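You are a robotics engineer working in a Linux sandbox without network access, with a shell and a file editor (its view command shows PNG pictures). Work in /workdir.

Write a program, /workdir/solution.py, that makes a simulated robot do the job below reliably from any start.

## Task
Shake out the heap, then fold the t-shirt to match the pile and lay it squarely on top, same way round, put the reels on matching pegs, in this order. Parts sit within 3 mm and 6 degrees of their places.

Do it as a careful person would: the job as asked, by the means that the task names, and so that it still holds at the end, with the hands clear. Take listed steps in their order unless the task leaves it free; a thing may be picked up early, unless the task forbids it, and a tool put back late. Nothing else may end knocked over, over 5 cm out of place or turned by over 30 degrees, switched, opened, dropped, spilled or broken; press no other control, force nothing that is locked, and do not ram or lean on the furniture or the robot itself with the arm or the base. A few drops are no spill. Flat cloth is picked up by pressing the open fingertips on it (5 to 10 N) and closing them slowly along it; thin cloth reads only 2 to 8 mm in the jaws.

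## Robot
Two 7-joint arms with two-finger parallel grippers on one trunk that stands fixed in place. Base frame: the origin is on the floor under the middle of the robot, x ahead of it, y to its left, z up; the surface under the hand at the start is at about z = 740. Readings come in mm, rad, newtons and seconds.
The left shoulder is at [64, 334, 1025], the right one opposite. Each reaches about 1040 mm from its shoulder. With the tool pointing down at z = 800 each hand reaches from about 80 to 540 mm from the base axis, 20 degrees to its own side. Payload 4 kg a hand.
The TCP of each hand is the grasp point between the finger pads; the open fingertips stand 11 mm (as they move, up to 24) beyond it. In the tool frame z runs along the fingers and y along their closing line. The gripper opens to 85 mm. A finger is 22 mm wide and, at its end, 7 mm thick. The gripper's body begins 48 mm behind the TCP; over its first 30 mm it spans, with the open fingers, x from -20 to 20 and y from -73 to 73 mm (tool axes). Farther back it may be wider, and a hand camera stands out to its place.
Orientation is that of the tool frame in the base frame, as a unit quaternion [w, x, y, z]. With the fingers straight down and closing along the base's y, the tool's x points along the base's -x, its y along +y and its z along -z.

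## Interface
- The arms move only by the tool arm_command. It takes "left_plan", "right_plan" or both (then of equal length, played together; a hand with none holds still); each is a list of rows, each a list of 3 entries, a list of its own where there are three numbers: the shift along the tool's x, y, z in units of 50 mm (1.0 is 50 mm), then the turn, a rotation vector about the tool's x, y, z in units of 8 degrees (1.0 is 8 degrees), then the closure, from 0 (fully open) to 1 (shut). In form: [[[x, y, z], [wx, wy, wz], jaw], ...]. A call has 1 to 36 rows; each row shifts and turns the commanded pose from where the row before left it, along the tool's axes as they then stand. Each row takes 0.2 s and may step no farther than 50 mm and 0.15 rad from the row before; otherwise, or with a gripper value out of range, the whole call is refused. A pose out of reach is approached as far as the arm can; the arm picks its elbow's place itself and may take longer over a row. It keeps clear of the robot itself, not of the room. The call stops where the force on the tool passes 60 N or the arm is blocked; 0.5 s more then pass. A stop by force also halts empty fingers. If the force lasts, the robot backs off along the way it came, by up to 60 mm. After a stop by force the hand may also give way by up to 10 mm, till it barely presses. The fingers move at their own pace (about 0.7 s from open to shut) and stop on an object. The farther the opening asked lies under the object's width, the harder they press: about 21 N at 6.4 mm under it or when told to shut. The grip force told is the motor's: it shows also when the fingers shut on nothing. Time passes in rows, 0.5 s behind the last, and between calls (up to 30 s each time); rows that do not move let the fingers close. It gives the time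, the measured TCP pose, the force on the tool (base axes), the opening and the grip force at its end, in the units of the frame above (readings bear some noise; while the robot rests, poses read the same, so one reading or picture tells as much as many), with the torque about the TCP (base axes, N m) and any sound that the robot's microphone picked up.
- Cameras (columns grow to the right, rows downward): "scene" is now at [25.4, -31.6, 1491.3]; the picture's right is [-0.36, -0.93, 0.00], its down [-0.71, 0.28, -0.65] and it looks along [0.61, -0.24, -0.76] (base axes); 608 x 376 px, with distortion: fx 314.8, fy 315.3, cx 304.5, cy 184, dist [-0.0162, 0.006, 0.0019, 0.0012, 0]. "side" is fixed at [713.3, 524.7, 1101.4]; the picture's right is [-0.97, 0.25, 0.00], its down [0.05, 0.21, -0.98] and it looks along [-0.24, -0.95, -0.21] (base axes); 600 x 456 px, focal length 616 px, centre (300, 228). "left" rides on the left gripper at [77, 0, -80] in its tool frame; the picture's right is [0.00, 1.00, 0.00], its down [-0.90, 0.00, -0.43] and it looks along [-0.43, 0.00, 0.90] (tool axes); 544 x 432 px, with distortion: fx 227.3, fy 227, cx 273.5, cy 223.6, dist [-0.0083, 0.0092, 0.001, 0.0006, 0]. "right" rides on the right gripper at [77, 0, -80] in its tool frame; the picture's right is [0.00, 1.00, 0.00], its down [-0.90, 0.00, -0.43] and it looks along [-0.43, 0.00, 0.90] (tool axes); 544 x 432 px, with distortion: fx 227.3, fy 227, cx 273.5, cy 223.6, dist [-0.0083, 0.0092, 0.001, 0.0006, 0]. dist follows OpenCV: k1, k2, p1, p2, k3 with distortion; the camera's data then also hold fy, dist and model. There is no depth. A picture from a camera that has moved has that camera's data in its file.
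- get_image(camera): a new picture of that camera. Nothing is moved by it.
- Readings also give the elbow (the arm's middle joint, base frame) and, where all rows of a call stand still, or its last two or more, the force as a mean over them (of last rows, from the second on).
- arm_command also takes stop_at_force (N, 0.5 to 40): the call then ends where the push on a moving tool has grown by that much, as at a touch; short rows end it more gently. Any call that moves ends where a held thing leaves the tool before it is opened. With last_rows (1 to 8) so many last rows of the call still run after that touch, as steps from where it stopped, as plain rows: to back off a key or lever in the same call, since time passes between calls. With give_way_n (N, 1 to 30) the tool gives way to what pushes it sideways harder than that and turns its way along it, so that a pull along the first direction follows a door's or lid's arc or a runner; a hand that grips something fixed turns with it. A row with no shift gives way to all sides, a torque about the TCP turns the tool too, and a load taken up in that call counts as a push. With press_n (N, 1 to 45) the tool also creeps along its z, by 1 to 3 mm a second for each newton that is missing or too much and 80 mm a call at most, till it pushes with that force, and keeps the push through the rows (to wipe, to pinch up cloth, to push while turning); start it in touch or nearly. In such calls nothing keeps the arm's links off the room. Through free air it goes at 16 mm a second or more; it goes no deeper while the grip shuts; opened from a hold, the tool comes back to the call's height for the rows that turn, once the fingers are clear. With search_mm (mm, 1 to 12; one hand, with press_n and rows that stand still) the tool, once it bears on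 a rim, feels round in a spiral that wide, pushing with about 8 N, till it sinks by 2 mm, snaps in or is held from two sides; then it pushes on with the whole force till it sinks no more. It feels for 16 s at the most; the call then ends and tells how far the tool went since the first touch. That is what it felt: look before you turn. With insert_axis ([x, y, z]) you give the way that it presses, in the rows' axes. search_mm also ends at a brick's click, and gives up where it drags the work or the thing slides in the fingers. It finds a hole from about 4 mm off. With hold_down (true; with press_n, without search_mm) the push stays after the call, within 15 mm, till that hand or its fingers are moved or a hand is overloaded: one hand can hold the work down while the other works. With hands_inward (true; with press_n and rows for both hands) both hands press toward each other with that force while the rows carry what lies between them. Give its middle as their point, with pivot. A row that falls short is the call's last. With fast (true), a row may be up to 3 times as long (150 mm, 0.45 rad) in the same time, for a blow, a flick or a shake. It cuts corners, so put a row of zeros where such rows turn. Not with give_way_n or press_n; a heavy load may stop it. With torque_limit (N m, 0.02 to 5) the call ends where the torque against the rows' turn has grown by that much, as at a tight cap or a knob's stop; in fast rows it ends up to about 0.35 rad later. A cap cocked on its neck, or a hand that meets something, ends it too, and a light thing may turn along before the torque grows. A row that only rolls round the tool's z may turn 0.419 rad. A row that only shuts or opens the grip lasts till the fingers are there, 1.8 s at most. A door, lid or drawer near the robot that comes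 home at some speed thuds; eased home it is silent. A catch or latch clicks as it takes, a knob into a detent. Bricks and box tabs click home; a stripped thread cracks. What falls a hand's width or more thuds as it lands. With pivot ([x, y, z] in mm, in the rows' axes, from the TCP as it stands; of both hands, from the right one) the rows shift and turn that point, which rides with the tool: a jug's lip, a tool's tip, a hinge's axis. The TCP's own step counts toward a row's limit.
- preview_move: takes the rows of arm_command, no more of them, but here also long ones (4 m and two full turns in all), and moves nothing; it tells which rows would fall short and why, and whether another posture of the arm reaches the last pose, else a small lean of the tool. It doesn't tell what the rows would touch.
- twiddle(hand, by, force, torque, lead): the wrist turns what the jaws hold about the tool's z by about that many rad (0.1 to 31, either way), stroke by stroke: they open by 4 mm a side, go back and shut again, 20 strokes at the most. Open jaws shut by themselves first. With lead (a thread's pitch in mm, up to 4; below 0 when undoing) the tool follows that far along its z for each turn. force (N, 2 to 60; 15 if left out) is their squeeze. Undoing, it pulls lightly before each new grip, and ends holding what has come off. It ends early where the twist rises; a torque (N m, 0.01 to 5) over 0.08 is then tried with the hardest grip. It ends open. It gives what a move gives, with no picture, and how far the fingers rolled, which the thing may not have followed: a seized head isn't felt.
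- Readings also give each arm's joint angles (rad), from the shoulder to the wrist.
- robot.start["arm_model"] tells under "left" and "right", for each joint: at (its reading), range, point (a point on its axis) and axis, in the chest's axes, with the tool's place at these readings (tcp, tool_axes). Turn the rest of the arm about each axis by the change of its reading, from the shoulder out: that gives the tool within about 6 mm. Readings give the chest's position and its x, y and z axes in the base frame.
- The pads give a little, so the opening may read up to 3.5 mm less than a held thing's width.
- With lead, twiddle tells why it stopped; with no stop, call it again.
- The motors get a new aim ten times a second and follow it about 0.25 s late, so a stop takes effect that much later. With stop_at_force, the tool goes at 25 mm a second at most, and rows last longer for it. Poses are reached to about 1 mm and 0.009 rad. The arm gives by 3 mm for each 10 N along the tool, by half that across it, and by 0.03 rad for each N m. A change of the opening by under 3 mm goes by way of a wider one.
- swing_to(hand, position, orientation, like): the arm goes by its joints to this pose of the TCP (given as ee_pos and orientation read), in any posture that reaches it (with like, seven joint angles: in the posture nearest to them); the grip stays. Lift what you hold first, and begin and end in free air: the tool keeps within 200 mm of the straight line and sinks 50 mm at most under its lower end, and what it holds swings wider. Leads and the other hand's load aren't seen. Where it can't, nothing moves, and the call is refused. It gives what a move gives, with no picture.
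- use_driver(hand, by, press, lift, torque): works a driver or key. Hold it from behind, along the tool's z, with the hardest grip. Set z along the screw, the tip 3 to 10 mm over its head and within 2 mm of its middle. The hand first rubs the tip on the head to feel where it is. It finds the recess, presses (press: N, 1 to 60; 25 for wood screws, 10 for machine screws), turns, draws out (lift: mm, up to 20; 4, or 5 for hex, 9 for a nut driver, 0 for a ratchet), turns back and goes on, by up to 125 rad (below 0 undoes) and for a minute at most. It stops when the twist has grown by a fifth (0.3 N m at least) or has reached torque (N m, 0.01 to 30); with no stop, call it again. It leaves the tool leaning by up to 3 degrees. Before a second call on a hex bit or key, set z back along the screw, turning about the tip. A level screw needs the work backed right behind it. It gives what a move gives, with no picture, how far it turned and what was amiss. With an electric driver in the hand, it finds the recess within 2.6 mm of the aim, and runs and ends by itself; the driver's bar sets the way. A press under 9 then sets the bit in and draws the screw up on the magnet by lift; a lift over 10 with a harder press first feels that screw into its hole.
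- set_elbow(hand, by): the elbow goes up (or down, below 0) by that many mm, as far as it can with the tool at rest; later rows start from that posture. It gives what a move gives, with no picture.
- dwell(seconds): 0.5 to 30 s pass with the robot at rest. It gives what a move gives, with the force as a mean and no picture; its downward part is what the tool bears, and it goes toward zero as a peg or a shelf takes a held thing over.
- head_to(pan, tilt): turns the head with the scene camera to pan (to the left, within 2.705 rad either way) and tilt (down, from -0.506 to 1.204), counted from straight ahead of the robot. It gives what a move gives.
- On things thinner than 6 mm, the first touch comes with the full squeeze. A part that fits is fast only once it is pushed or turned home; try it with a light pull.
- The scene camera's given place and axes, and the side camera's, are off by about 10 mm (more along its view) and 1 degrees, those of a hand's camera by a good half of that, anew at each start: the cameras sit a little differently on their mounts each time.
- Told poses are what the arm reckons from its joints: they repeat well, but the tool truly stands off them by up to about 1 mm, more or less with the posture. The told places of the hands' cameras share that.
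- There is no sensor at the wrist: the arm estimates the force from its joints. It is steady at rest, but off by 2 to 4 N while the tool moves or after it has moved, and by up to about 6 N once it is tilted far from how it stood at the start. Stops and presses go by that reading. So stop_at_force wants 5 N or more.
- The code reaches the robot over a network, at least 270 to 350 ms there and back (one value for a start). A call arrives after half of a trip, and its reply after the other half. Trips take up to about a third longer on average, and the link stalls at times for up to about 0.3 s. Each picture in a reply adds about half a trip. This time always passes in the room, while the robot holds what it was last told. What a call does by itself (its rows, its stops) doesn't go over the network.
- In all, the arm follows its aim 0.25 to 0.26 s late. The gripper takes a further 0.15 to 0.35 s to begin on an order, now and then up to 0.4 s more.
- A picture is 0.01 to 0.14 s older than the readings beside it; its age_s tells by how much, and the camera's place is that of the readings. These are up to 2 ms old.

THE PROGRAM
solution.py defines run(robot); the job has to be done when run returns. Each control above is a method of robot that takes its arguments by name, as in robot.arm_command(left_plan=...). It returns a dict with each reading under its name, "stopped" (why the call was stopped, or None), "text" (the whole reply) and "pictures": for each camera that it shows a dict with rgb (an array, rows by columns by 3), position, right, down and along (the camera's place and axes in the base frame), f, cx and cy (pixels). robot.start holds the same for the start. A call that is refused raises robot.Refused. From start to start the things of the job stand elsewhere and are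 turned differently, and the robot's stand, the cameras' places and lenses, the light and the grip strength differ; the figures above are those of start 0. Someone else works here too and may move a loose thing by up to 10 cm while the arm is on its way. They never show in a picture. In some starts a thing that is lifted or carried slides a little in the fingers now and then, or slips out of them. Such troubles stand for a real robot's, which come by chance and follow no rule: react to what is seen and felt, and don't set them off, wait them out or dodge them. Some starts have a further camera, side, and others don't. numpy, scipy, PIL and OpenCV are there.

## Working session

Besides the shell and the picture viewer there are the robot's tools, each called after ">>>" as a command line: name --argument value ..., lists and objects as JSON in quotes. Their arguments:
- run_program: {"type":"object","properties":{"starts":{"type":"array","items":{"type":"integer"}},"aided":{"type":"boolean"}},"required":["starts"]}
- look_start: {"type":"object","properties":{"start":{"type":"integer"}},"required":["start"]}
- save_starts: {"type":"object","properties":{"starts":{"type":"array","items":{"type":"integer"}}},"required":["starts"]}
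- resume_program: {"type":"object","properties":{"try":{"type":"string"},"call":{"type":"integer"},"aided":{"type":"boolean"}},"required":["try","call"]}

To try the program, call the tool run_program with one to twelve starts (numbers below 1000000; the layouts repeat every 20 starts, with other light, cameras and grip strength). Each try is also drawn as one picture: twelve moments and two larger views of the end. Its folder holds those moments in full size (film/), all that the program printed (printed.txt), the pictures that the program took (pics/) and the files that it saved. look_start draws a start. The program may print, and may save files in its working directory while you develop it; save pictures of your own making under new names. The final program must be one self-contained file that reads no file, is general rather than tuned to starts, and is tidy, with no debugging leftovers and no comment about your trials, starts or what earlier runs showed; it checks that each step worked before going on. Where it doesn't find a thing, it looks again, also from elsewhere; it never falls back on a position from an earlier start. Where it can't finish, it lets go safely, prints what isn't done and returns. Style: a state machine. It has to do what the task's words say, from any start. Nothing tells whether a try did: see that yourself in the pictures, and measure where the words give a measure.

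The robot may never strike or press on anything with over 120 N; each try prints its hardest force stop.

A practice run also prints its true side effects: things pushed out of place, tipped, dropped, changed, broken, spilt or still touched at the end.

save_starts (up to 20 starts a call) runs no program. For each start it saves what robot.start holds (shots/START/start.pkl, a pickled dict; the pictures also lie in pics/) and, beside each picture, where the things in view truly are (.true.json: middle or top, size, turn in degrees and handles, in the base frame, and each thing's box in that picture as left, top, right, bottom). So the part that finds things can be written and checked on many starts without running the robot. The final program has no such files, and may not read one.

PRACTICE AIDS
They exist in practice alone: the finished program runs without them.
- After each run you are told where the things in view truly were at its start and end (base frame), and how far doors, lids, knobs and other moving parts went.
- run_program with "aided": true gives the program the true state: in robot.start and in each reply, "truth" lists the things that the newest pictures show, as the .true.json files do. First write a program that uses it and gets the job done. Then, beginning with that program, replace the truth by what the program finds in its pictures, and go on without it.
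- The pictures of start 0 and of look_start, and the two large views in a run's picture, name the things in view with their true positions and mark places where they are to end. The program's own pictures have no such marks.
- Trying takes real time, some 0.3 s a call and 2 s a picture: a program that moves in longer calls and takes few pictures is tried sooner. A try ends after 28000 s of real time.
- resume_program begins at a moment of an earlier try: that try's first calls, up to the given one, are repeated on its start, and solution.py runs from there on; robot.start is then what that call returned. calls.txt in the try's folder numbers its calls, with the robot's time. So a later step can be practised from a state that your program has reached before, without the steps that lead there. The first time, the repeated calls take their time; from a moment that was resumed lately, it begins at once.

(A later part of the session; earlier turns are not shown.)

>>> run_program --starts '[208,209,210,211,212,213,214,215,216,217,218,219]'

```text
start 208: the program ran to its end; ended at 655 s after 241 calls; force stops 0; side effects: none; picture: runs/019_start208/film.png
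truly, at the start (base frame, mm): mended teal t-shirt middle [563.0, -127.0, 773.0], its own corners (two of the hem, then the upper outer ends) [[661.0, -102.0, 742.0], [570.0, -90.0, 742.0], [490.0, -60.0, 743.0], [604.0, -196.0, 744.0]], the middle of its top edge [461.0, -161.0, 749.0], 22% lying open; blue darning wool reel middle [460.0, -423.0, 758.0], turned -73.0 degrees; green darning wool reel middle [516.0, -399.0, 758.0], turned -95.0 degrees; orange darning wool reel middle [578.0, -407.0, 758.0], turned -92.0 degrees; purple darning wool reel middle [564.0, -532.0, 758.0], turned -123.0 degrees; red darning wool reel middle [639.0, -405.0, 758.0], turned -104.0 degrees; yellow darning wool reel middle [760.0, -544.0, 758.0], turned -85.0 degrees
truly, at the end (base frame, mm): mended teal t-shirt middle [651.0, 368.0, 796.0], its own corners (two of the hem, then the upper outer ends) [[764.0, 424.0, 787.0], [700.0, 304.0, 791.0], [651.0, 334.0, 801.0], [700.0, 416.0, 792.0]], the middle of its top edge [747.0, 325.0, 782.0], 28% lying open; blue darning wool reel middle [823.0, -424.0, 770.0], turned -77.0 degrees; green darning wool reel middle [770.0, -475.0, 770.0], turned -98.0 degrees; orange darning wool reel middle [718.0, -476.0, 770.0], turned -96.0 degrees; purple darning wool reel middle [822.0, -476.0, 770.0], turned -123.0 degrees; red darning wool reel middle [718.0, -424.0, 770.0], turned -107.0 degrees; yellow darning wool reel middle [770.0, -424.0, 770.0], turned -90.0 degrees; black pressure disc middle [485.0, 565.0, 747.0], turned -90.0 degrees; green punch barrel middle [515.0, 670.0, 810.0], turned -90.0 degrees; orange grip ring middle [568.0, 562.0, 750.0], turned -90.0 degrees; dark green screw cap middle [620.0, 630.0, 762.0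], turned -90.0 degrees; folded teal t-shirt middle [667.0, 368.0, 770.0], turned -105.0 degrees; folded teal t-shirt middle [671.0, 371.0, 750.0], turned -107.0 degrees; clear guard tube middle [485.0, 775.0, 757.0], turned -90.0 degrees; yellow topped needle middle [582.0, 775.0, 787.0], turned 0.0 degrees; yellow topped needle middle [582.0, 805.0, 787.0], turned 0.0 degrees

start 209: the program ran to its end; ended at 681 s after 253 calls; force stops 0; side effects: none; picture: runs/019_start209/film.png
truly, at the start (base frame, mm): mended teal t-shirt middle [563.0, -128.0, 773.0], its own corners (two of the hem, then the upper outer ends) [[661.0, -102.0, 742.0], [570.0, -90.0, 742.0], [490.0, -61.0, 743.0], [604.0, -196.0, 744.0]], the middle of its top edge [461.0, -162.0, 749.0], 22% lying open; blue darning wool reel middle [473.0, -409.0, 758.0], turned -95.0 degrees; green darning wool reel middle [520.0, -510.0, 758.0], turned -89.0 degrees; orange darning wool reel middle [572.0, -421.0, 758.0], turned -58.0 degrees; purple darning wool reel middle [619.0, -545.0, 758.0], turned -95.0 degrees; red darning wool reel middle [648.0, -401.0, 758.0], turned -101.0 degrees; yellow darning wool reel middle [685.0, -537.0, 758.0], turned -98.0 degrees
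truly, at the end (base frame, mm): mended teal t-shirt middle [551.0, 346.0, 793.0], its own corners (two of the hem, then the upper outer ends) [[603.0, 428.0, 785.0], [640.0, 339.0, 788.0], [576.0, 307.0, 790.0], [591.0, 415.0, 792.0]], the middle of its top edge [647.0, 379.0, 782.0], 29% lying open; blue darning wool reel middle [822.0, -424.0, 770.0], turned -92.0 degrees; green darning wool reel middle [770.0, -475.0, 770.0], turned -90.0 degrees; orange darning wool reel middle [719.0, -476.0, 770.0], turned -62.0 degrees; purple darning wool reel middle [821.0, -476.0, 770.0], turned -95.0 degrees; red darning wool reel middle [718.0, -424.0, 770.0], turned -100.0 degrees; yellow darning wool reel middle [770.0, -424.0, 770.0], turned -95.0 degrees; black pressure disc middle [485.0, 565.0, 747.0], turned -90.0 degrees; folded teal t-shirt middle [556.0, 352.0, 770.0], turned -66.0 degrees; green punch barrel middle [515.0, 670.0, 810.0], turned -90.0 degrees; orange grip ring middle [568.0, 562.0, 750.0], turned -90.0 degrees; folded teal t-shirt middle [558.0, 363.0, 750.0], turned -69.0 degrees; dark green screw cap middle [620.0, 630.0, 762.0], turned -90.0 degrees; clear guard tube middle [485.0, 775.0, 757.0], turned -90.0 degrees; yellow topped needle middle [582.0, 775.0, 787.0], turned 0.0 degrees
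Setback: the reel is not where it was

start 210: the program ran to its end; ended at 1406 s after 520 calls; force stops 0; side effects: none; picture: runs/019_start210/film.png
truly, at the start (base frame, mm): mended teal t-shirt middle [557.0, -112.0, 773.0], its own corners (two of the hem, then the upper outer ends) [[459.0, -138.0, 742.0], [550.0, -150.0, 742.0], [630.0, -179.0, 743.0], [516.0, -44.0, 744.0]], the middle of its top edge [659.0, -78.0, 749.0], 22% lying open; blue darning wool reel middle [502.0, -425.0, 758.0], turned -65.0 degrees; green darning wool reel middle [510.0, -515.0, 758.0], turned -91.0 degrees; orange darning wool reel middle [583.0, -423.0, 758.0], turned -100.0 degrees; purple darning wool reel middle [613.0, -542.0, 758.0], turned -89.0 degrees; red darning wool reel middle [636.0, -418.0, 758.0], turned -90.0 degrees; yellow darning wool reel middle [608.0, -488.0, 758.0], turned -84.0 degrees
truly, at the end (base frame, mm): mended teal t-shirt middle [421.0, 278.0, 793.0], its own corners (two of the hem, then the upper outer ends) [[506.0, 339.0, 793.0], [504.0, 228.0, 786.0], [436.0, 222.0, 790.0], [462.0, 301.0, 786.0]], the middle of its top edge [523.0, 298.0, 782.0], 29% lying open; blue darning wool reel middle [822.0, -424.0, 770.0], turned -79.0 degrees; green darning wool reel middle [770.0, -476.0, 770.0], turned -88.0 degrees; orange darning wool reel middle [718.0, -476.0, 770.0], turned -101.0 degrees; purple darning wool reel middle [822.0, -476.0, 770.0], turned -77.0 degrees; red darning wool reel middle [718.0, -424.0, 770.0], turned -93.0 degrees; yellow darning wool reel middle [770.0, -424.0, 770.0], turned -87.0 degrees; black pressure disc middle [485.0, 565.0, 747.0], turned -90.0 degrees; green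 punch barrel middle [515.0, 670.0, 810.0], turned -90.0 degrees; orange grip ring middle [568.0, 562.0, 750.0], turned -90.0 degrees; folded teal t-shirt middle [441.0, 283.0, 770.0], turned -85.0 degrees; folded teal t-shirt middle [447.0, 290.0, 750.0], turned -88.0 degrees; dark green screw cap middle [620.0, 630.0, 762.0], turned -90.0 degrees; clear guard tube middle [485.0, 775.0, 757.0], turned -90.0 degrees

start 211: the program ran to its end; ended at 2307 s after 883 calls; force stops 0; side effects: none; picture: runs/019_start211/film.png
truly, at the start (base frame, mm): mended teal t-shirt middle [557.0, -112.0, 773.0], its own corners (two of the hem, then the upper outer ends) [[459.0, -138.0, 742.0], [550.0, -150.0, 742.0], [630.0, -179.0, 743.0], [516.0, -44.0, 744.0]], the middle of its top edge [659.0, -78.0, 749.0], 22% lying open; blue darning wool reel middle [440.0, -406.0, 758.0], turned -105.0 degrees; green darning wool reel middle [510.0, -530.0, 758.0], turned -108.0 degrees; orange darning wool reel middle [536.0, -396.0, 758.0], turned -101.0 degrees; purple darning wool reel middle [562.0, -472.0, 758.0], turned -85.0 degrees; red darning wool reel middle [645.0, -401.0, 758.0], turned -103.0 degrees; yellow darning wool reel middle [657.0, -530.0, 758.0], turned -98.0 degrees
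truly, at the end (base frame, mm): mended teal t-shirt middle [548.0, 325.0, 794.0], its own corners (two of the hem, then the upper outer ends) [[644.0, 364.0, 793.0], [574.0, 251.0, 804.0], [562.0, 280.0, 786.0], [587.0, 357.0, 790.0]], the middle of its top edge [650.0, 297.0, 780.0], 29% lying open; blue darning wool reel middle [822.0, -424.0, 770.0], turned -112.0 degrees; green darning wool reel middle [770.0, -476.0, 770.0], turned -104.0 degrees; orange darning wool reel middle [718.0, -476.0, 770.0], turned -106.0 degrees; purple darning wool reel middle [823.0, -476.0, 770.0], turned -89.0 degrees; red darning wool reel middle [718.0, -424.0, 770.0], turned -104.0 degrees; yellow darning wool reel middle [770.0, -424.0, 770.0], turned -52.0 degrees; black pressure disc middle [485.0, 565.0, 747.0], turned -90.0 degrees; green punch barrel middle [515.0, 670.0, 810.0], turned -90.0 degrees; folded teal t-shirt middle [556.0, 329.0, 770.0], turned -110.0 degrees; orange grip ring middle [568.0, 562.0, 750.0], turned -90.0 degrees; folded teal t-shirt middle [559.0, 332.0, 750.0], turned -112.0 degrees; dark green screw cap middle [620.0, 630.0, 762.0], turned -90.0 degrees; clear guard tube middle [485.0, 775.0, 757.0], turned -90.0 degrees
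Setback: the folded shirt does not match the pile
Setback: the reel was lost on the way

start 212: the program ran to its end; ended at 978 s after 358 calls; force stops 0; side effects: none; picture: runs/019_start212/film.png
truly, at the start (base frame, mm): mended teal t-shirt middle [557.0, -112.0, 773.0], its own corners (two of the hem, then the upper outer ends) [[459.0, -138.0, 742.0], [550.0, -150.0, 742.0], [630.0, -179.0, 743.0], [516.0, -44.0, 744.0]], the middle of its top edge [659.0, -78.0, 749.0], 22% lying open; blue darning wool reel middle [500.0, -414.0, 758.0], turned -110.0 degrees; green darning wool reel middle [633.0, -567.0, 758.0], turned -72.0 degrees; orange darning wool reel middle [562.0, -413.0, 758.0], turned -104.0 degrees; purple darning wool reel middle [574.0, -509.0, 758.0], turned -103.0 degrees; red darning wool reel middle [638.0, -427.0, 758.0], turned -87.0 degrees; yellow darning wool reel middle [748.0, -552.0, 758.0], turned -72.0 degrees
truly, at the end (base frame, mm): mended teal t-shirt middle [658.0, 349.0, 795.0], its own corners (two of the hem, then the upper outer ends) [[727.0, 410.0, 784.0], [739.0, 286.0, 786.0], [669.0, 303.0, 790.0], [707.0, 334.0, 807.0]], the middle of its top edge [763.0, 354.0, 782.0], 29% lying open; blue darning wool reel middle [822.0, -424.0, 770.0], turned -105.0 degrees; green darning wool reel middle [770.0, -477.0, 770.0], turned -69.0 degrees; orange darning wool reel middle [718.0, -476.0, 770.0], turned -107.0 degrees; purple darning wool reel middle [822.0, -476.0, 770.0], turned -106.0 degrees; red darning wool reel middle [718.0, -424.0, 770.0], turned -89.0 degrees; yellow darning wool reel middle [770.0, -424.0, 770.0], turned -70.0 degrees; black pressure disc middle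 [485.0, 565.0, 747.0], turned -90.0 degrees; green punch barrel middle [515.0, 670.0, 810.0], turned -90.0 degrees; orange grip ring middle [568.0, 562.0, 750.0], turned -90.0 degrees; dark green screw cap middle [620.0, 630.0, 762.0], turned -90.0 degrees; folded teal t-shirt middle [663.0, 351.0, 770.0], turned -88.0 degrees; folded teal t-shirt middle [669.0, 356.0, 750.0], turned -90.0 degrees; clear guard tube middle [485.0, 775.0, 757.0], turned -90.0 degrees; yellow topped needle middle [582.0, 775.0, 787.0], turned 0.0 degrees

start 213: the program ran to its end; ended at 3559 s after 1258 calls; force stops 0; side effects: none; picture: runs/019_start213/film.png
truly, at the start (base frame, mm): mended teal t-shirt middle [563.0, -127.0, 773.0], its own corners (two of the hem, then the upper outer ends) [[661.0, -102.0, 742.0], [570.0, -90.0, 742.0], [490.0, -60.0, 743.0], [604.0, -196.0, 744.0]], the middle of its top edge [461.0, -161.0, 749.0], 22% lying open; blue darning wool reel middle [507.0, -399.0, 758.0], turned -110.0 degrees; green darning wool reel middle [452.0, -429.0, 758.0], turned -91.0 degrees; orange darning wool reel middle [574.0, -419.0, 758.0], turned -81.0 degrees; purple darning wool reel middle [553.0, -483.0, 758.0], turned -105.0 degrees; red darning wool reel middle [648.0, -397.0, 758.0], turned -97.0 degrees; yellow darning wool reel middle [685.0, -536.0, 758.0], turned -96.0 degrees
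truly, at the end (base frame, mm): mended teal t-shirt middle [515.0, 341.0, 793.0], its own corners (two of the hem, then the upper outer ends) [[570.0, 403.0, 789.0], [600.0, 318.0, 787.0], [550.0, 302.0, 790.0], [552.0, 403.0, 798.0]], the middle of its top edge [617.0, 370.0, 781.0], 28% lying open; blue darning wool reel middle [823.0, -423.0, 770.0], turned -99.0 degrees; green darning wool reel middle [770.0, -475.0, 770.0], turned -89.0 degrees; orange darning wool reel middle [718.0, -476.0, 770.0], turned -84.0 degrees; purple darning wool reel middle [822.0, -476.0, 770.0], turned -106.0 degrees; red darning wool reel middle [718.0, -423.0, 770.0], turned -97.0 degrees; yellow darning wool reel middle [770.0, -424.0, 770.0], turned -95.0 degrees; black pressure disc middle [485.0, 565.0, 747.0], turned -90.0 degrees; folded teal t-shirt middle [523.0, 342.0, 770.0], turned -72.0 degrees; folded teal t-shirt middle [526.0, 353.0, 750.0], turned -75.0 degrees; green punch barrel middle [515.0, 670.0, 810.0], turned -90.0 degrees; orange grip ring middle [568.0, 562.0, 750.0], turned -90.0 degrees; dark green screw cap middle [620.0, 630.0, 762.0], turned -90.0 degrees; clear guard tube middle [485.0, 775.0, 757.0], turned -90.0 degrees
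Setback: the reel is not where it was
Not done: laying it squarely on the pile

start 214: the program ran to its end; ended at 959 s after 364 calls; force stops 0; side effects: none; picture: runs/019_start214/film.png
truly, at the start (base frame, mm): mended teal t-shirt middle [557.0, -112.0, 773.0], its own corners (two of the hem, then the upper outer ends) [[459.0, -138.0, 742.0], [550.0, -150.0, 742.0], [630.0, -179.0, 743.0], [516.0, -44.0, 744.0]], the middle of its top edge [659.0, -78.0, 749.0], 22% lying open; blue darning wool reel middle [430.0, -405.0, 758.0], turned -115.0 degrees; green darning wool reel middle [631.0, -565.0, 758.0], turned -70.0 degrees; orange darning wool reel middle [563.0, -418.0, 758.0], turned -99.0 degrees; purple darning wool reel middle [697.0, -553.0, 758.0], turned -124.0 degrees; red darning wool reel middle [634.0, -428.0, 758.0], turned -97.0 degrees; yellow darning wool reel middle [608.0, -481.0, 758.0], turned -88.0 degrees
truly, at the end (base frame, mm): mended teal t-shirt middle [563.0, 334.0, 793.0], its own corners (two of the hem, then the upper outer ends) [[619.0, 430.0, 791.0], [655.0, 305.0, 785.0], [607.0, 276.0, 789.0], [567.0, 330.0, 794.0]], the middle of its top edge [651.0, 390.0, 782.0], 30% lying open; blue darning wool reel middle [822.0, -423.0, 770.0], turned -98.0 degrees; green darning wool reel middle [771.0, -476.0, 770.0], turned -69.0 degrees; orange darning wool reel middle [718.0, -475.0, 770.0], turned -100.0 degrees; purple darning wool reel middle [823.0, -475.0, 770.0], turned -131.0 degrees; red darning wool reel middle [718.0, -424.0, 770.0], turned -94.0 degrees; yellow darning wool reel middle [770.0, -423.0, 770.0], turned -92.0 degrees; black pressure disc middle [485.0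, 565.0, 747.0], turned -90.0 degrees; green punch barrel middle [515.0, 670.0, 810.0], turned -90.0 degrees; orange grip ring middle [568.0, 562.0, 750.0], turned -90.0 degrees; folded teal t-shirt middle [571.0, 341.0, 770.0], turned -65.0 degrees; folded teal t-shirt middle [572.0, 351.0, 750.0], turned -68.0 degrees; dark green screw cap middle [620.0, 630.0, 762.0], turned -90.0 degrees; clear guard tube middle [485.0, 775.0, 757.0], turned -90.0 degrees

start 215: the program ran to its end; ended at 912 s after 337 calls; force stops 0; side effects: none; picture: runs/019_start215/film.png
truly, at the start (base frame, mm): mended teal t-shirt middle [557.0, -112.0, 773.0], its own corners (two of the hem, then the upper outer ends) [[459.0, -138.0, 742.0], [550.0, -150.0, 742.0], [630.0, -179.0, 743.0], [516.0, -44.0, 744.0]], the middle of its top edge [659.0, -78.0, 749.0], 22% lying open; blue darning wool reel middle [459.0, -426.0, 758.0], turned -103.0 degrees; green darning wool reel middle [589.0, -576.0, 758.0], turned -58.0 degrees; orange darning wool reel middle [534.0, -413.0, 758.0], turned -93.0 degrees; purple darning wool reel middle [539.0, -500.0, 758.0], turned -72.0 degrees; red darning wool reel middle [636.0, -419.0, 758.0], turned -71.0 degrees; yellow darning wool reel middle [645.0, -509.0, 758.0], turned -88.0 degrees
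truly, at the end (base frame, mm): mended teal t-shirt middle [620.0, 298.0, 794.0], its own corners (two of the hem, then the upper outer ends) [[648.0, 384.0, 786.0], [713.0, 292.0, 788.0], [671.0, 272.0, 792.0], [661.0, 349.0, 788.0]], the middle of its top edge [702.0, 361.0, 781.0], 29% lying open; blue darning wool reel middle [821.0, -424.0, 770.0], turned -103.0 degrees; green darning wool reel middle [771.0, -476.0, 770.0], turned -57.0 degrees; orange darning wool reel middle [718.0, -476.0, 770.0], turned -97.0 degrees; purple darning wool reel middle [822.0, -476.0, 770.0], turned -73.0 degrees; red darning wool reel middle [718.0, -424.0, 770.0], turned -67.0 degrees; yellow darning wool reel middle [770.0, -424.0, 770.0], turned -91.0 degrees; black pressure disc middle [485.0, 565.0, 747.0], turned -90.0 degrees; green punch barrel middle [515.0, 670.0, 810.0], turned -90.0 degrees; orange grip ring middle [568.0, 562.0, 750.0], turned -90.0 degrees; dark green screw cap middle [620.0, 630.0, 762.0], turned -90.0 degrees; folded teal t-shirt middle [623.0, 299.0, 770.0], turned -55.0 degrees; folded teal t-shirt middle [623.0, 303.0, 750.0], turned -57.0 degrees; clear guard tube middle [485.0, 775.0, 757.0], turned -90.0 degrees; yellow topped needle middle [582.0, 775.0, 787.0], turned 0.0 degrees

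start 216: the program ran to its end; ended at 1160 s after 435 calls; force stops 0; side effects: none; picture: runs/019_start216/film.png
truly, at the start (base frame, mm): mended teal t-shirt middle [557.0, -112.0, 773.0], its own corners (two of the hem, then the upper outer ends) [[459.0, -138.0, 742.0], [550.0, -150.0, 742.0], [630.0, -179.0, 743.0], [516.0, -44.0, 744.0]], the middle of its top edge [659.0, -78.0, 749.0], 22% lying open; blue darning wool reel middle [485.0, -427.0, 758.0], turned -82.0 degrees; green darning wool reel middle [615.0, -539.0, 758.0], turned -91.0 degrees; orange darning wool reel middle [550.0, -430.0, 758.0], turned -100.0 degrees; purple darning wool reel middle [524.0, -512.0, 758.0], turned -95.0 degrees; red darning wool reel middle [606.0, -418.0, 758.0], turned -96.0 degrees; yellow darning wool reel middle [644.0, -489.0, 758.0], turned -91.0 degrees
truly, at the end (base frame, mm): mended teal t-shirt middle [655.0, 322.0, 794.0], its own corners (two of the hem, then the upper outer ends) [[692.0, 419.0, 788.0], [757.0, 326.0, 786.0], [694.0, 280.0, 791.0], [705.0, 330.0, 803.0]], the middle of its top edge [737.0, 380.0, 782.0], 29% lying open; blue darning wool reel middle [822.0, -424.0, 770.0], turned -90.0 degrees; green darning wool reel middle [770.0, -476.0, 770.0], turned -90.0 degrees; orange darning wool reel middle [718.0, -475.0, 770.0], turned -100.0 degrees; purple darning wool reel middle [821.0, -476.0, 770.0], turned -95.0 degrees; red darning wool reel middle [719.0, -424.0, 770.0], turned -93.0 degrees; yellow darning wool reel middle [771.0, -424.0, 770.0], turned -93.0 degrees; black pressure disc middle [485.0, 565.0, 747.0], turned -90.0 degrees; green punch barrel middle [515.0, 670.0, 810.0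], turned -90.0 degrees; orange grip ring middle [568.0, 562.0, 750.0], turned -90.0 degrees; dark green screw cap middle [620.0, 630.0, 762.0], turned -90.0 degrees; folded teal t-shirt middle [660.0, 330.0, 770.0], turned -56.0 degrees; folded teal t-shirt middle [660.0, 335.0, 750.0], turned -59.0 degrees; clear guard tube middle [485.0, 775.0, 757.0], turned -90.0 degrees; yellow topped needle middle [582.0, 775.0, 787.0], turned 0.0 degrees

start 217: the program ran to its end; ended at 732 s after 274 calls; force stops 0; side effects: none; picture: runs/019_start217/film.png
truly, at the start (base frame, mm): mended teal t-shirt middle [557.0, -112.0, 773.0], its own corners (two of the hem, then the upper outer ends) [[459.0, -138.0, 742.0], [550.0, -150.0, 742.0], [630.0, -179.0, 743.0], [516.0, -44.0, 744.0]], the middle of its top edge [659.0, -78.0, 749.0], 22% lying open; blue darning wool reel middle [492.0, -426.0, 758.0], turned -103.0 degrees; green darning wool reel middle [571.0, -541.0, 758.0], turned -120.0 degrees; orange darning wool reel middle [576.0, -399.0, 758.0], turned -94.0 degrees; purple darning wool reel middle [576.0, -469.0, 758.0], turned -105.0 degrees; red darning wool reel middle [637.0, -397.0, 758.0], turned -87.0 degrees; yellow darning wool reel middle [638.0, -466.0, 758.0], turned -116.0 degrees; folded teal t-shirt middle [426.0, 277.0, 770.0], turned -67.0 degrees; folded teal t-shirt middle [428.0, 288.0, 750.0], turned -69.0 degrees
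truly, at the end (base frame, mm): mended teal t-shirt middle [425.0, 278.0, 794.0], its own corners (two of the hem, then the upper outer ends) [[474.0, 354.0, 789.0], [519.0, 259.0, 787.0], [471.0, 247.0, 801.0], [430.0, 334.0, 799.0]], the middle of its top edge [519.0, 319.0, 779.0], 29% lying open; blue darning wool reel middle [822.0, -425.0, 770.0], turned -123.0 degrees; green darning wool reel middle [770.0, -476.0, 770.0], turned -119.0 degrees; orange darning wool reel middle [718.0, -477.0, 770.0], turned -100.0 degrees; purple darning wool reel middle [822.0, -476.0, 770.0], turned -102.0 degrees; red darning wool reel middle [718.0, -424.0, 770.0], turned -90.0 degrees; yellow darning wool reel middle [770.0, -425.0, 770.0], turned -121.0 degrees; black pressure disc middle [485.0, 565.0, 747.0], turned -90.0 degrees; green punch barrel middle [515.0, 670.0, 810.0], turned -90.0 degrees; orange grip ring middle [568.0, 562.0, 750.0], turned -90.0 degrees; folded teal t-shirt middle [426.0, 277.0, 770.0], turned -67.0 degrees; folded teal t-shirt middle [428.0, 288.0, 750.0], turned -69.0 degrees; dark green screw cap middle [620.0, 630.0, 762.0], turned -90.0 degrees; clear guard tube middle [485.0, 775.0, 757.0], turned -90.0 degrees

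start 218: the program ran to its end; ended at 748 s after 264 calls; force stops 0; side effects: none; picture: runs/019_start218/film.png
truly, at the start (base frame, mm): mended teal t-shirt middle [563.0, -128.0, 773.0], its own corners (two of the hem, then the upper outer ends) [[661.0, -102.0, 742.0], [570.0, -90.0, 742.0], [490.0, -61.0, 743.0], [604.0, -196.0, 744.0]], the middle of its top edge [461.0, -162.0, 749.0], 22% lying open; blue darning wool reel middle [450.0, -397.0, 758.0], turned -111.0 degrees; green darning wool reel middle [502.0, -465.0, 758.0], turned -92.0 degrees; orange darning wool reel middle [512.0, -409.0, 758.0], turned -114.0 degrees; purple darning wool reel middle [556.0, -521.0, 758.0], turned -89.0 degrees; red darning wool reel middle [649.0, -403.0, 758.0], turned -94.0 degrees; yellow darning wool reel middle [619.0, -486.0, 758.0], turned -59.0 degrees; folded teal t-shirt middle [552.0, 294.0, 770.0], turned -60.0 degrees
truly, at the end (base frame, mm): mended teal t-shirt middle [542.0, 288.0, 793.0], its own corners (two of the hem, then the upper outer ends) [[592.0, 364.0, 786.0], [645.0, 275.0, 786.0], [575.0, 251.0, 793.0], [557.0, 358.0, 792.0]], the middle of its top edge [635.0, 332.0, 782.0], 28% lying open; blue darning wool reel middle [822.0, -425.0, 770.0], turned -109.0 degrees; green darning wool reel middle [770.0, -476.0, 770.0], turned -98.0 degrees; orange darning wool reel middle [717.0, -476.0, 770.0], turned -119.0 degrees; purple darning wool reel middle [821.0, -476.0, 770.0], turned -89.0 degrees; red darning wool reel middle [718.0, -423.0, 770.0], turned -94.0 degrees; yellow darning wool reel middle [770.0, -424.0, 770.0], turned -63.0 degrees; black pressure disc middle [485.0, 565.0,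 747.0], turned -90.0 degrees; green punch barrel middle [515.0, 670.0, 810.0], turned -90.0 degrees; orange grip ring middle [568.0, 562.0, 750.0], turned -90.0 degrees; folded teal t-shirt middle [552.0, 294.0, 770.0], turned -60.0 degrees; folded teal t-shirt middle [553.0, 301.0, 750.0], turned -63.0 degrees; dark green screw cap middle [620.0, 630.0, 762.0], turned -90.0 degrees; clear guard tube middle [485.0, 775.0, 757.0], turned -90.0 degrees

start 219: the program ran to its end; ended at 1113 s after 408 calls; force stops 0; side effects: none; picture: runs/019_start219/film.png
truly, at the start (base frame, mm): mended teal t-shirt middle [557.0, -112.0, 773.0], its own corners (two of the hem, then the upper outer ends) [[459.0, -138.0, 742.0], [550.0, -150.0, 742.0], [630.0, -179.0, 743.0], [516.0, -44.0, 744.0]], the middle of its top edge [659.0, -78.0, 749.0], 22% lying open; blue darning wool reel middle [462.0, -403.0, 758.0], turned -101.0 degrees; green darning wool reel middle [466.0, -488.0, 758.0], turned -106.0 degrees; orange darning wool reel middle [541.0, -404.0, 758.0], turned -113.0 degrees; purple darning wool reel middle [569.0, -502.0, 758.0], turned -91.0 degrees; red darning wool reel middle [605.0, -403.0, 758.0], turned -106.0 degrees; yellow darning wool reel middle [637.0, -484.0, 758.0], turned -101.0 degrees
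truly, at the end (base frame, mm): mended teal t-shirt middle [607.0, 387.0, 794.0], its own corners (two of the hem, then the upper outer ends) [[689.0, 470.0, 790.0], [676.0, 310.0, 789.0], [609.0, 326.0, 791.0], [662.0, 378.0, 787.0]], the middle of its top edge [709.0, 375.0, 781.0], 30% lying open; blue darning wool reel middle [822.0, -424.0, 770.0], turned -97.0 degrees; green darning wool reel middle [770.0, -476.0, 770.0], turned -107.0 degrees; orange darning wool reel middle [717.0, -476.0, 770.0], turned -116.0 degrees; purple darning wool reel middle [822.0, -476.0, 770.0], turned -93.0 degrees; red darning wool reel middle [718.0, -424.0, 770.0], turned -107.0 degrees; yellow darning wool reel middle [770.0, -424.0, 770.0], turned -102.0 degrees; black pressure disc middle [485.0, 565.0, 747.0], turned -90.0 degrees; green punch barrel middle [515.0, 670.0, 810.0], turned -90.0 degrees; orange grip ring middle [568.0, 562.0, 750.0], turned -90.0 degrees; folded teal t-shirt middle [610.0, 389.0, 770.0], turned -97.0 degrees; folded teal t-shirt middle [615.0, 393.0, 750.0], turned -100.0 degrees; dark green screw cap middle [620.0, 630.0, 762.0], turned -90.0 degrees; clear guard tube middle [485.0, 775.0, 757.0], turned -90.0 degrees; yellow topped needle middle [582.0, 775.0, 787.0], turned 0.0 degrees; yellow topped needle middle [582.0, 805.0, 787.0], turned 0.0 degrees
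Setback: the folded shirt does not match the pile
```

```bash
cd /workdir; cmp solution.py solution_019.py && echo same; ls runs | tail -13; ls runs/019_start213 runs/019_start213/film; ls runs/019_start213/pics | head -8; ls runs/019_start213/pics | wc -l; ls runs/019_start213/pics/*left.png; cat $(ls runs/019_start213/pics/*left.json | head -1)
```

```text
same
018_start116
019_start208
019_start209
019_start210
019_start211
019_start212
019_start213
019_start214
019_start215
019_start216
019_start217
019_start218
019_start219
runs/019_start213:
calls.txt
film
film.png
pics
printed.txt
solution.py

runs/019_start213/film:
00_0s.png
01_77s.png
02_208s.png
03_413s.png
04_766s.png
05_1049s.png
06_1501s.png
07_1919s.png
08_2306s.png
09_2629s.png
10_3117s.png
11_3559s.png
000_left.json
000_left.png
000_right.json
000_right.png
000_scene.json
000_scene.png
000_side.json
000_side.png
292
runs/019_start213/pics/000_left.png
runs/019_start213/pics/1049_left.png
runs/019_start213/pics/1062_left.png
runs/019_start213/pics/1225_left.png
runs/019_start213/pics/1238_left.png
runs/019_start213/pics/166_left.png
runs/019_start213/pics/181_left.png
runs/019_start213/pics/337_left.png
runs/019_start213/pics/351_left.png
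runs/019_start213/pics/568_left.png
runs/019_start213/pics/582_left.png
runs/019_start213/pics/858_left.png
runs/019_start213/pics/872_left.png
{"position": [299.8, -9.1, 1107.7], "right": [0.0011, 1.0, 0.0013], "down": [0.9027, -0.0015, 0.4302], "along": [0.4302, 0.0007, -0.9027], "f": 227.3, "cx": 273.5, "cy": 223.6, "fy": 227.0, "dist": [-0.0083, 0.0092, 0.001, 0.0006, 0], "model": "radial", "age_s": 0.1}
```

```bash
cd /workdir; ls; ls dev | head -80; wc -l src/*.py; cmp solution.py solution_019.py && echo same
```

```text
dev
pics
runs
shots
solution.py
solution_019.py
src
src_013
src_015
src_016
src_018
src_019
start0
v
P.py
__pycache__
an12.py
an15.py
an16.py
an17.py
calib_all.py
ck.py
ck2.py
crop.py
exp10.py
exp11.py
exp12.py
exp13.py
exp14.py
exp15.py
exp17.py
exp18.py
exp8.py
exp9.py
fake.py
flats.py
hooks.py
lib.py
m.py
mkstate.py
mont.py
mounts.pkl
ov.py
ov2.py
piles.pkl
pk.py
pk2.py
pk4.py
q.py
seq.sh
show.py
sides.py
stages.py
state.py
t.py
tmp.py
tmp2.py
  316 src/a_motion.py
  276 src/b_vision.py
  177 src/c_cloth.py
   44 src/d_eyes.py
  430 src/e_shirt.py
  281 src/f_reels.py
  190 src/g_job.py
 1714 total
same
```

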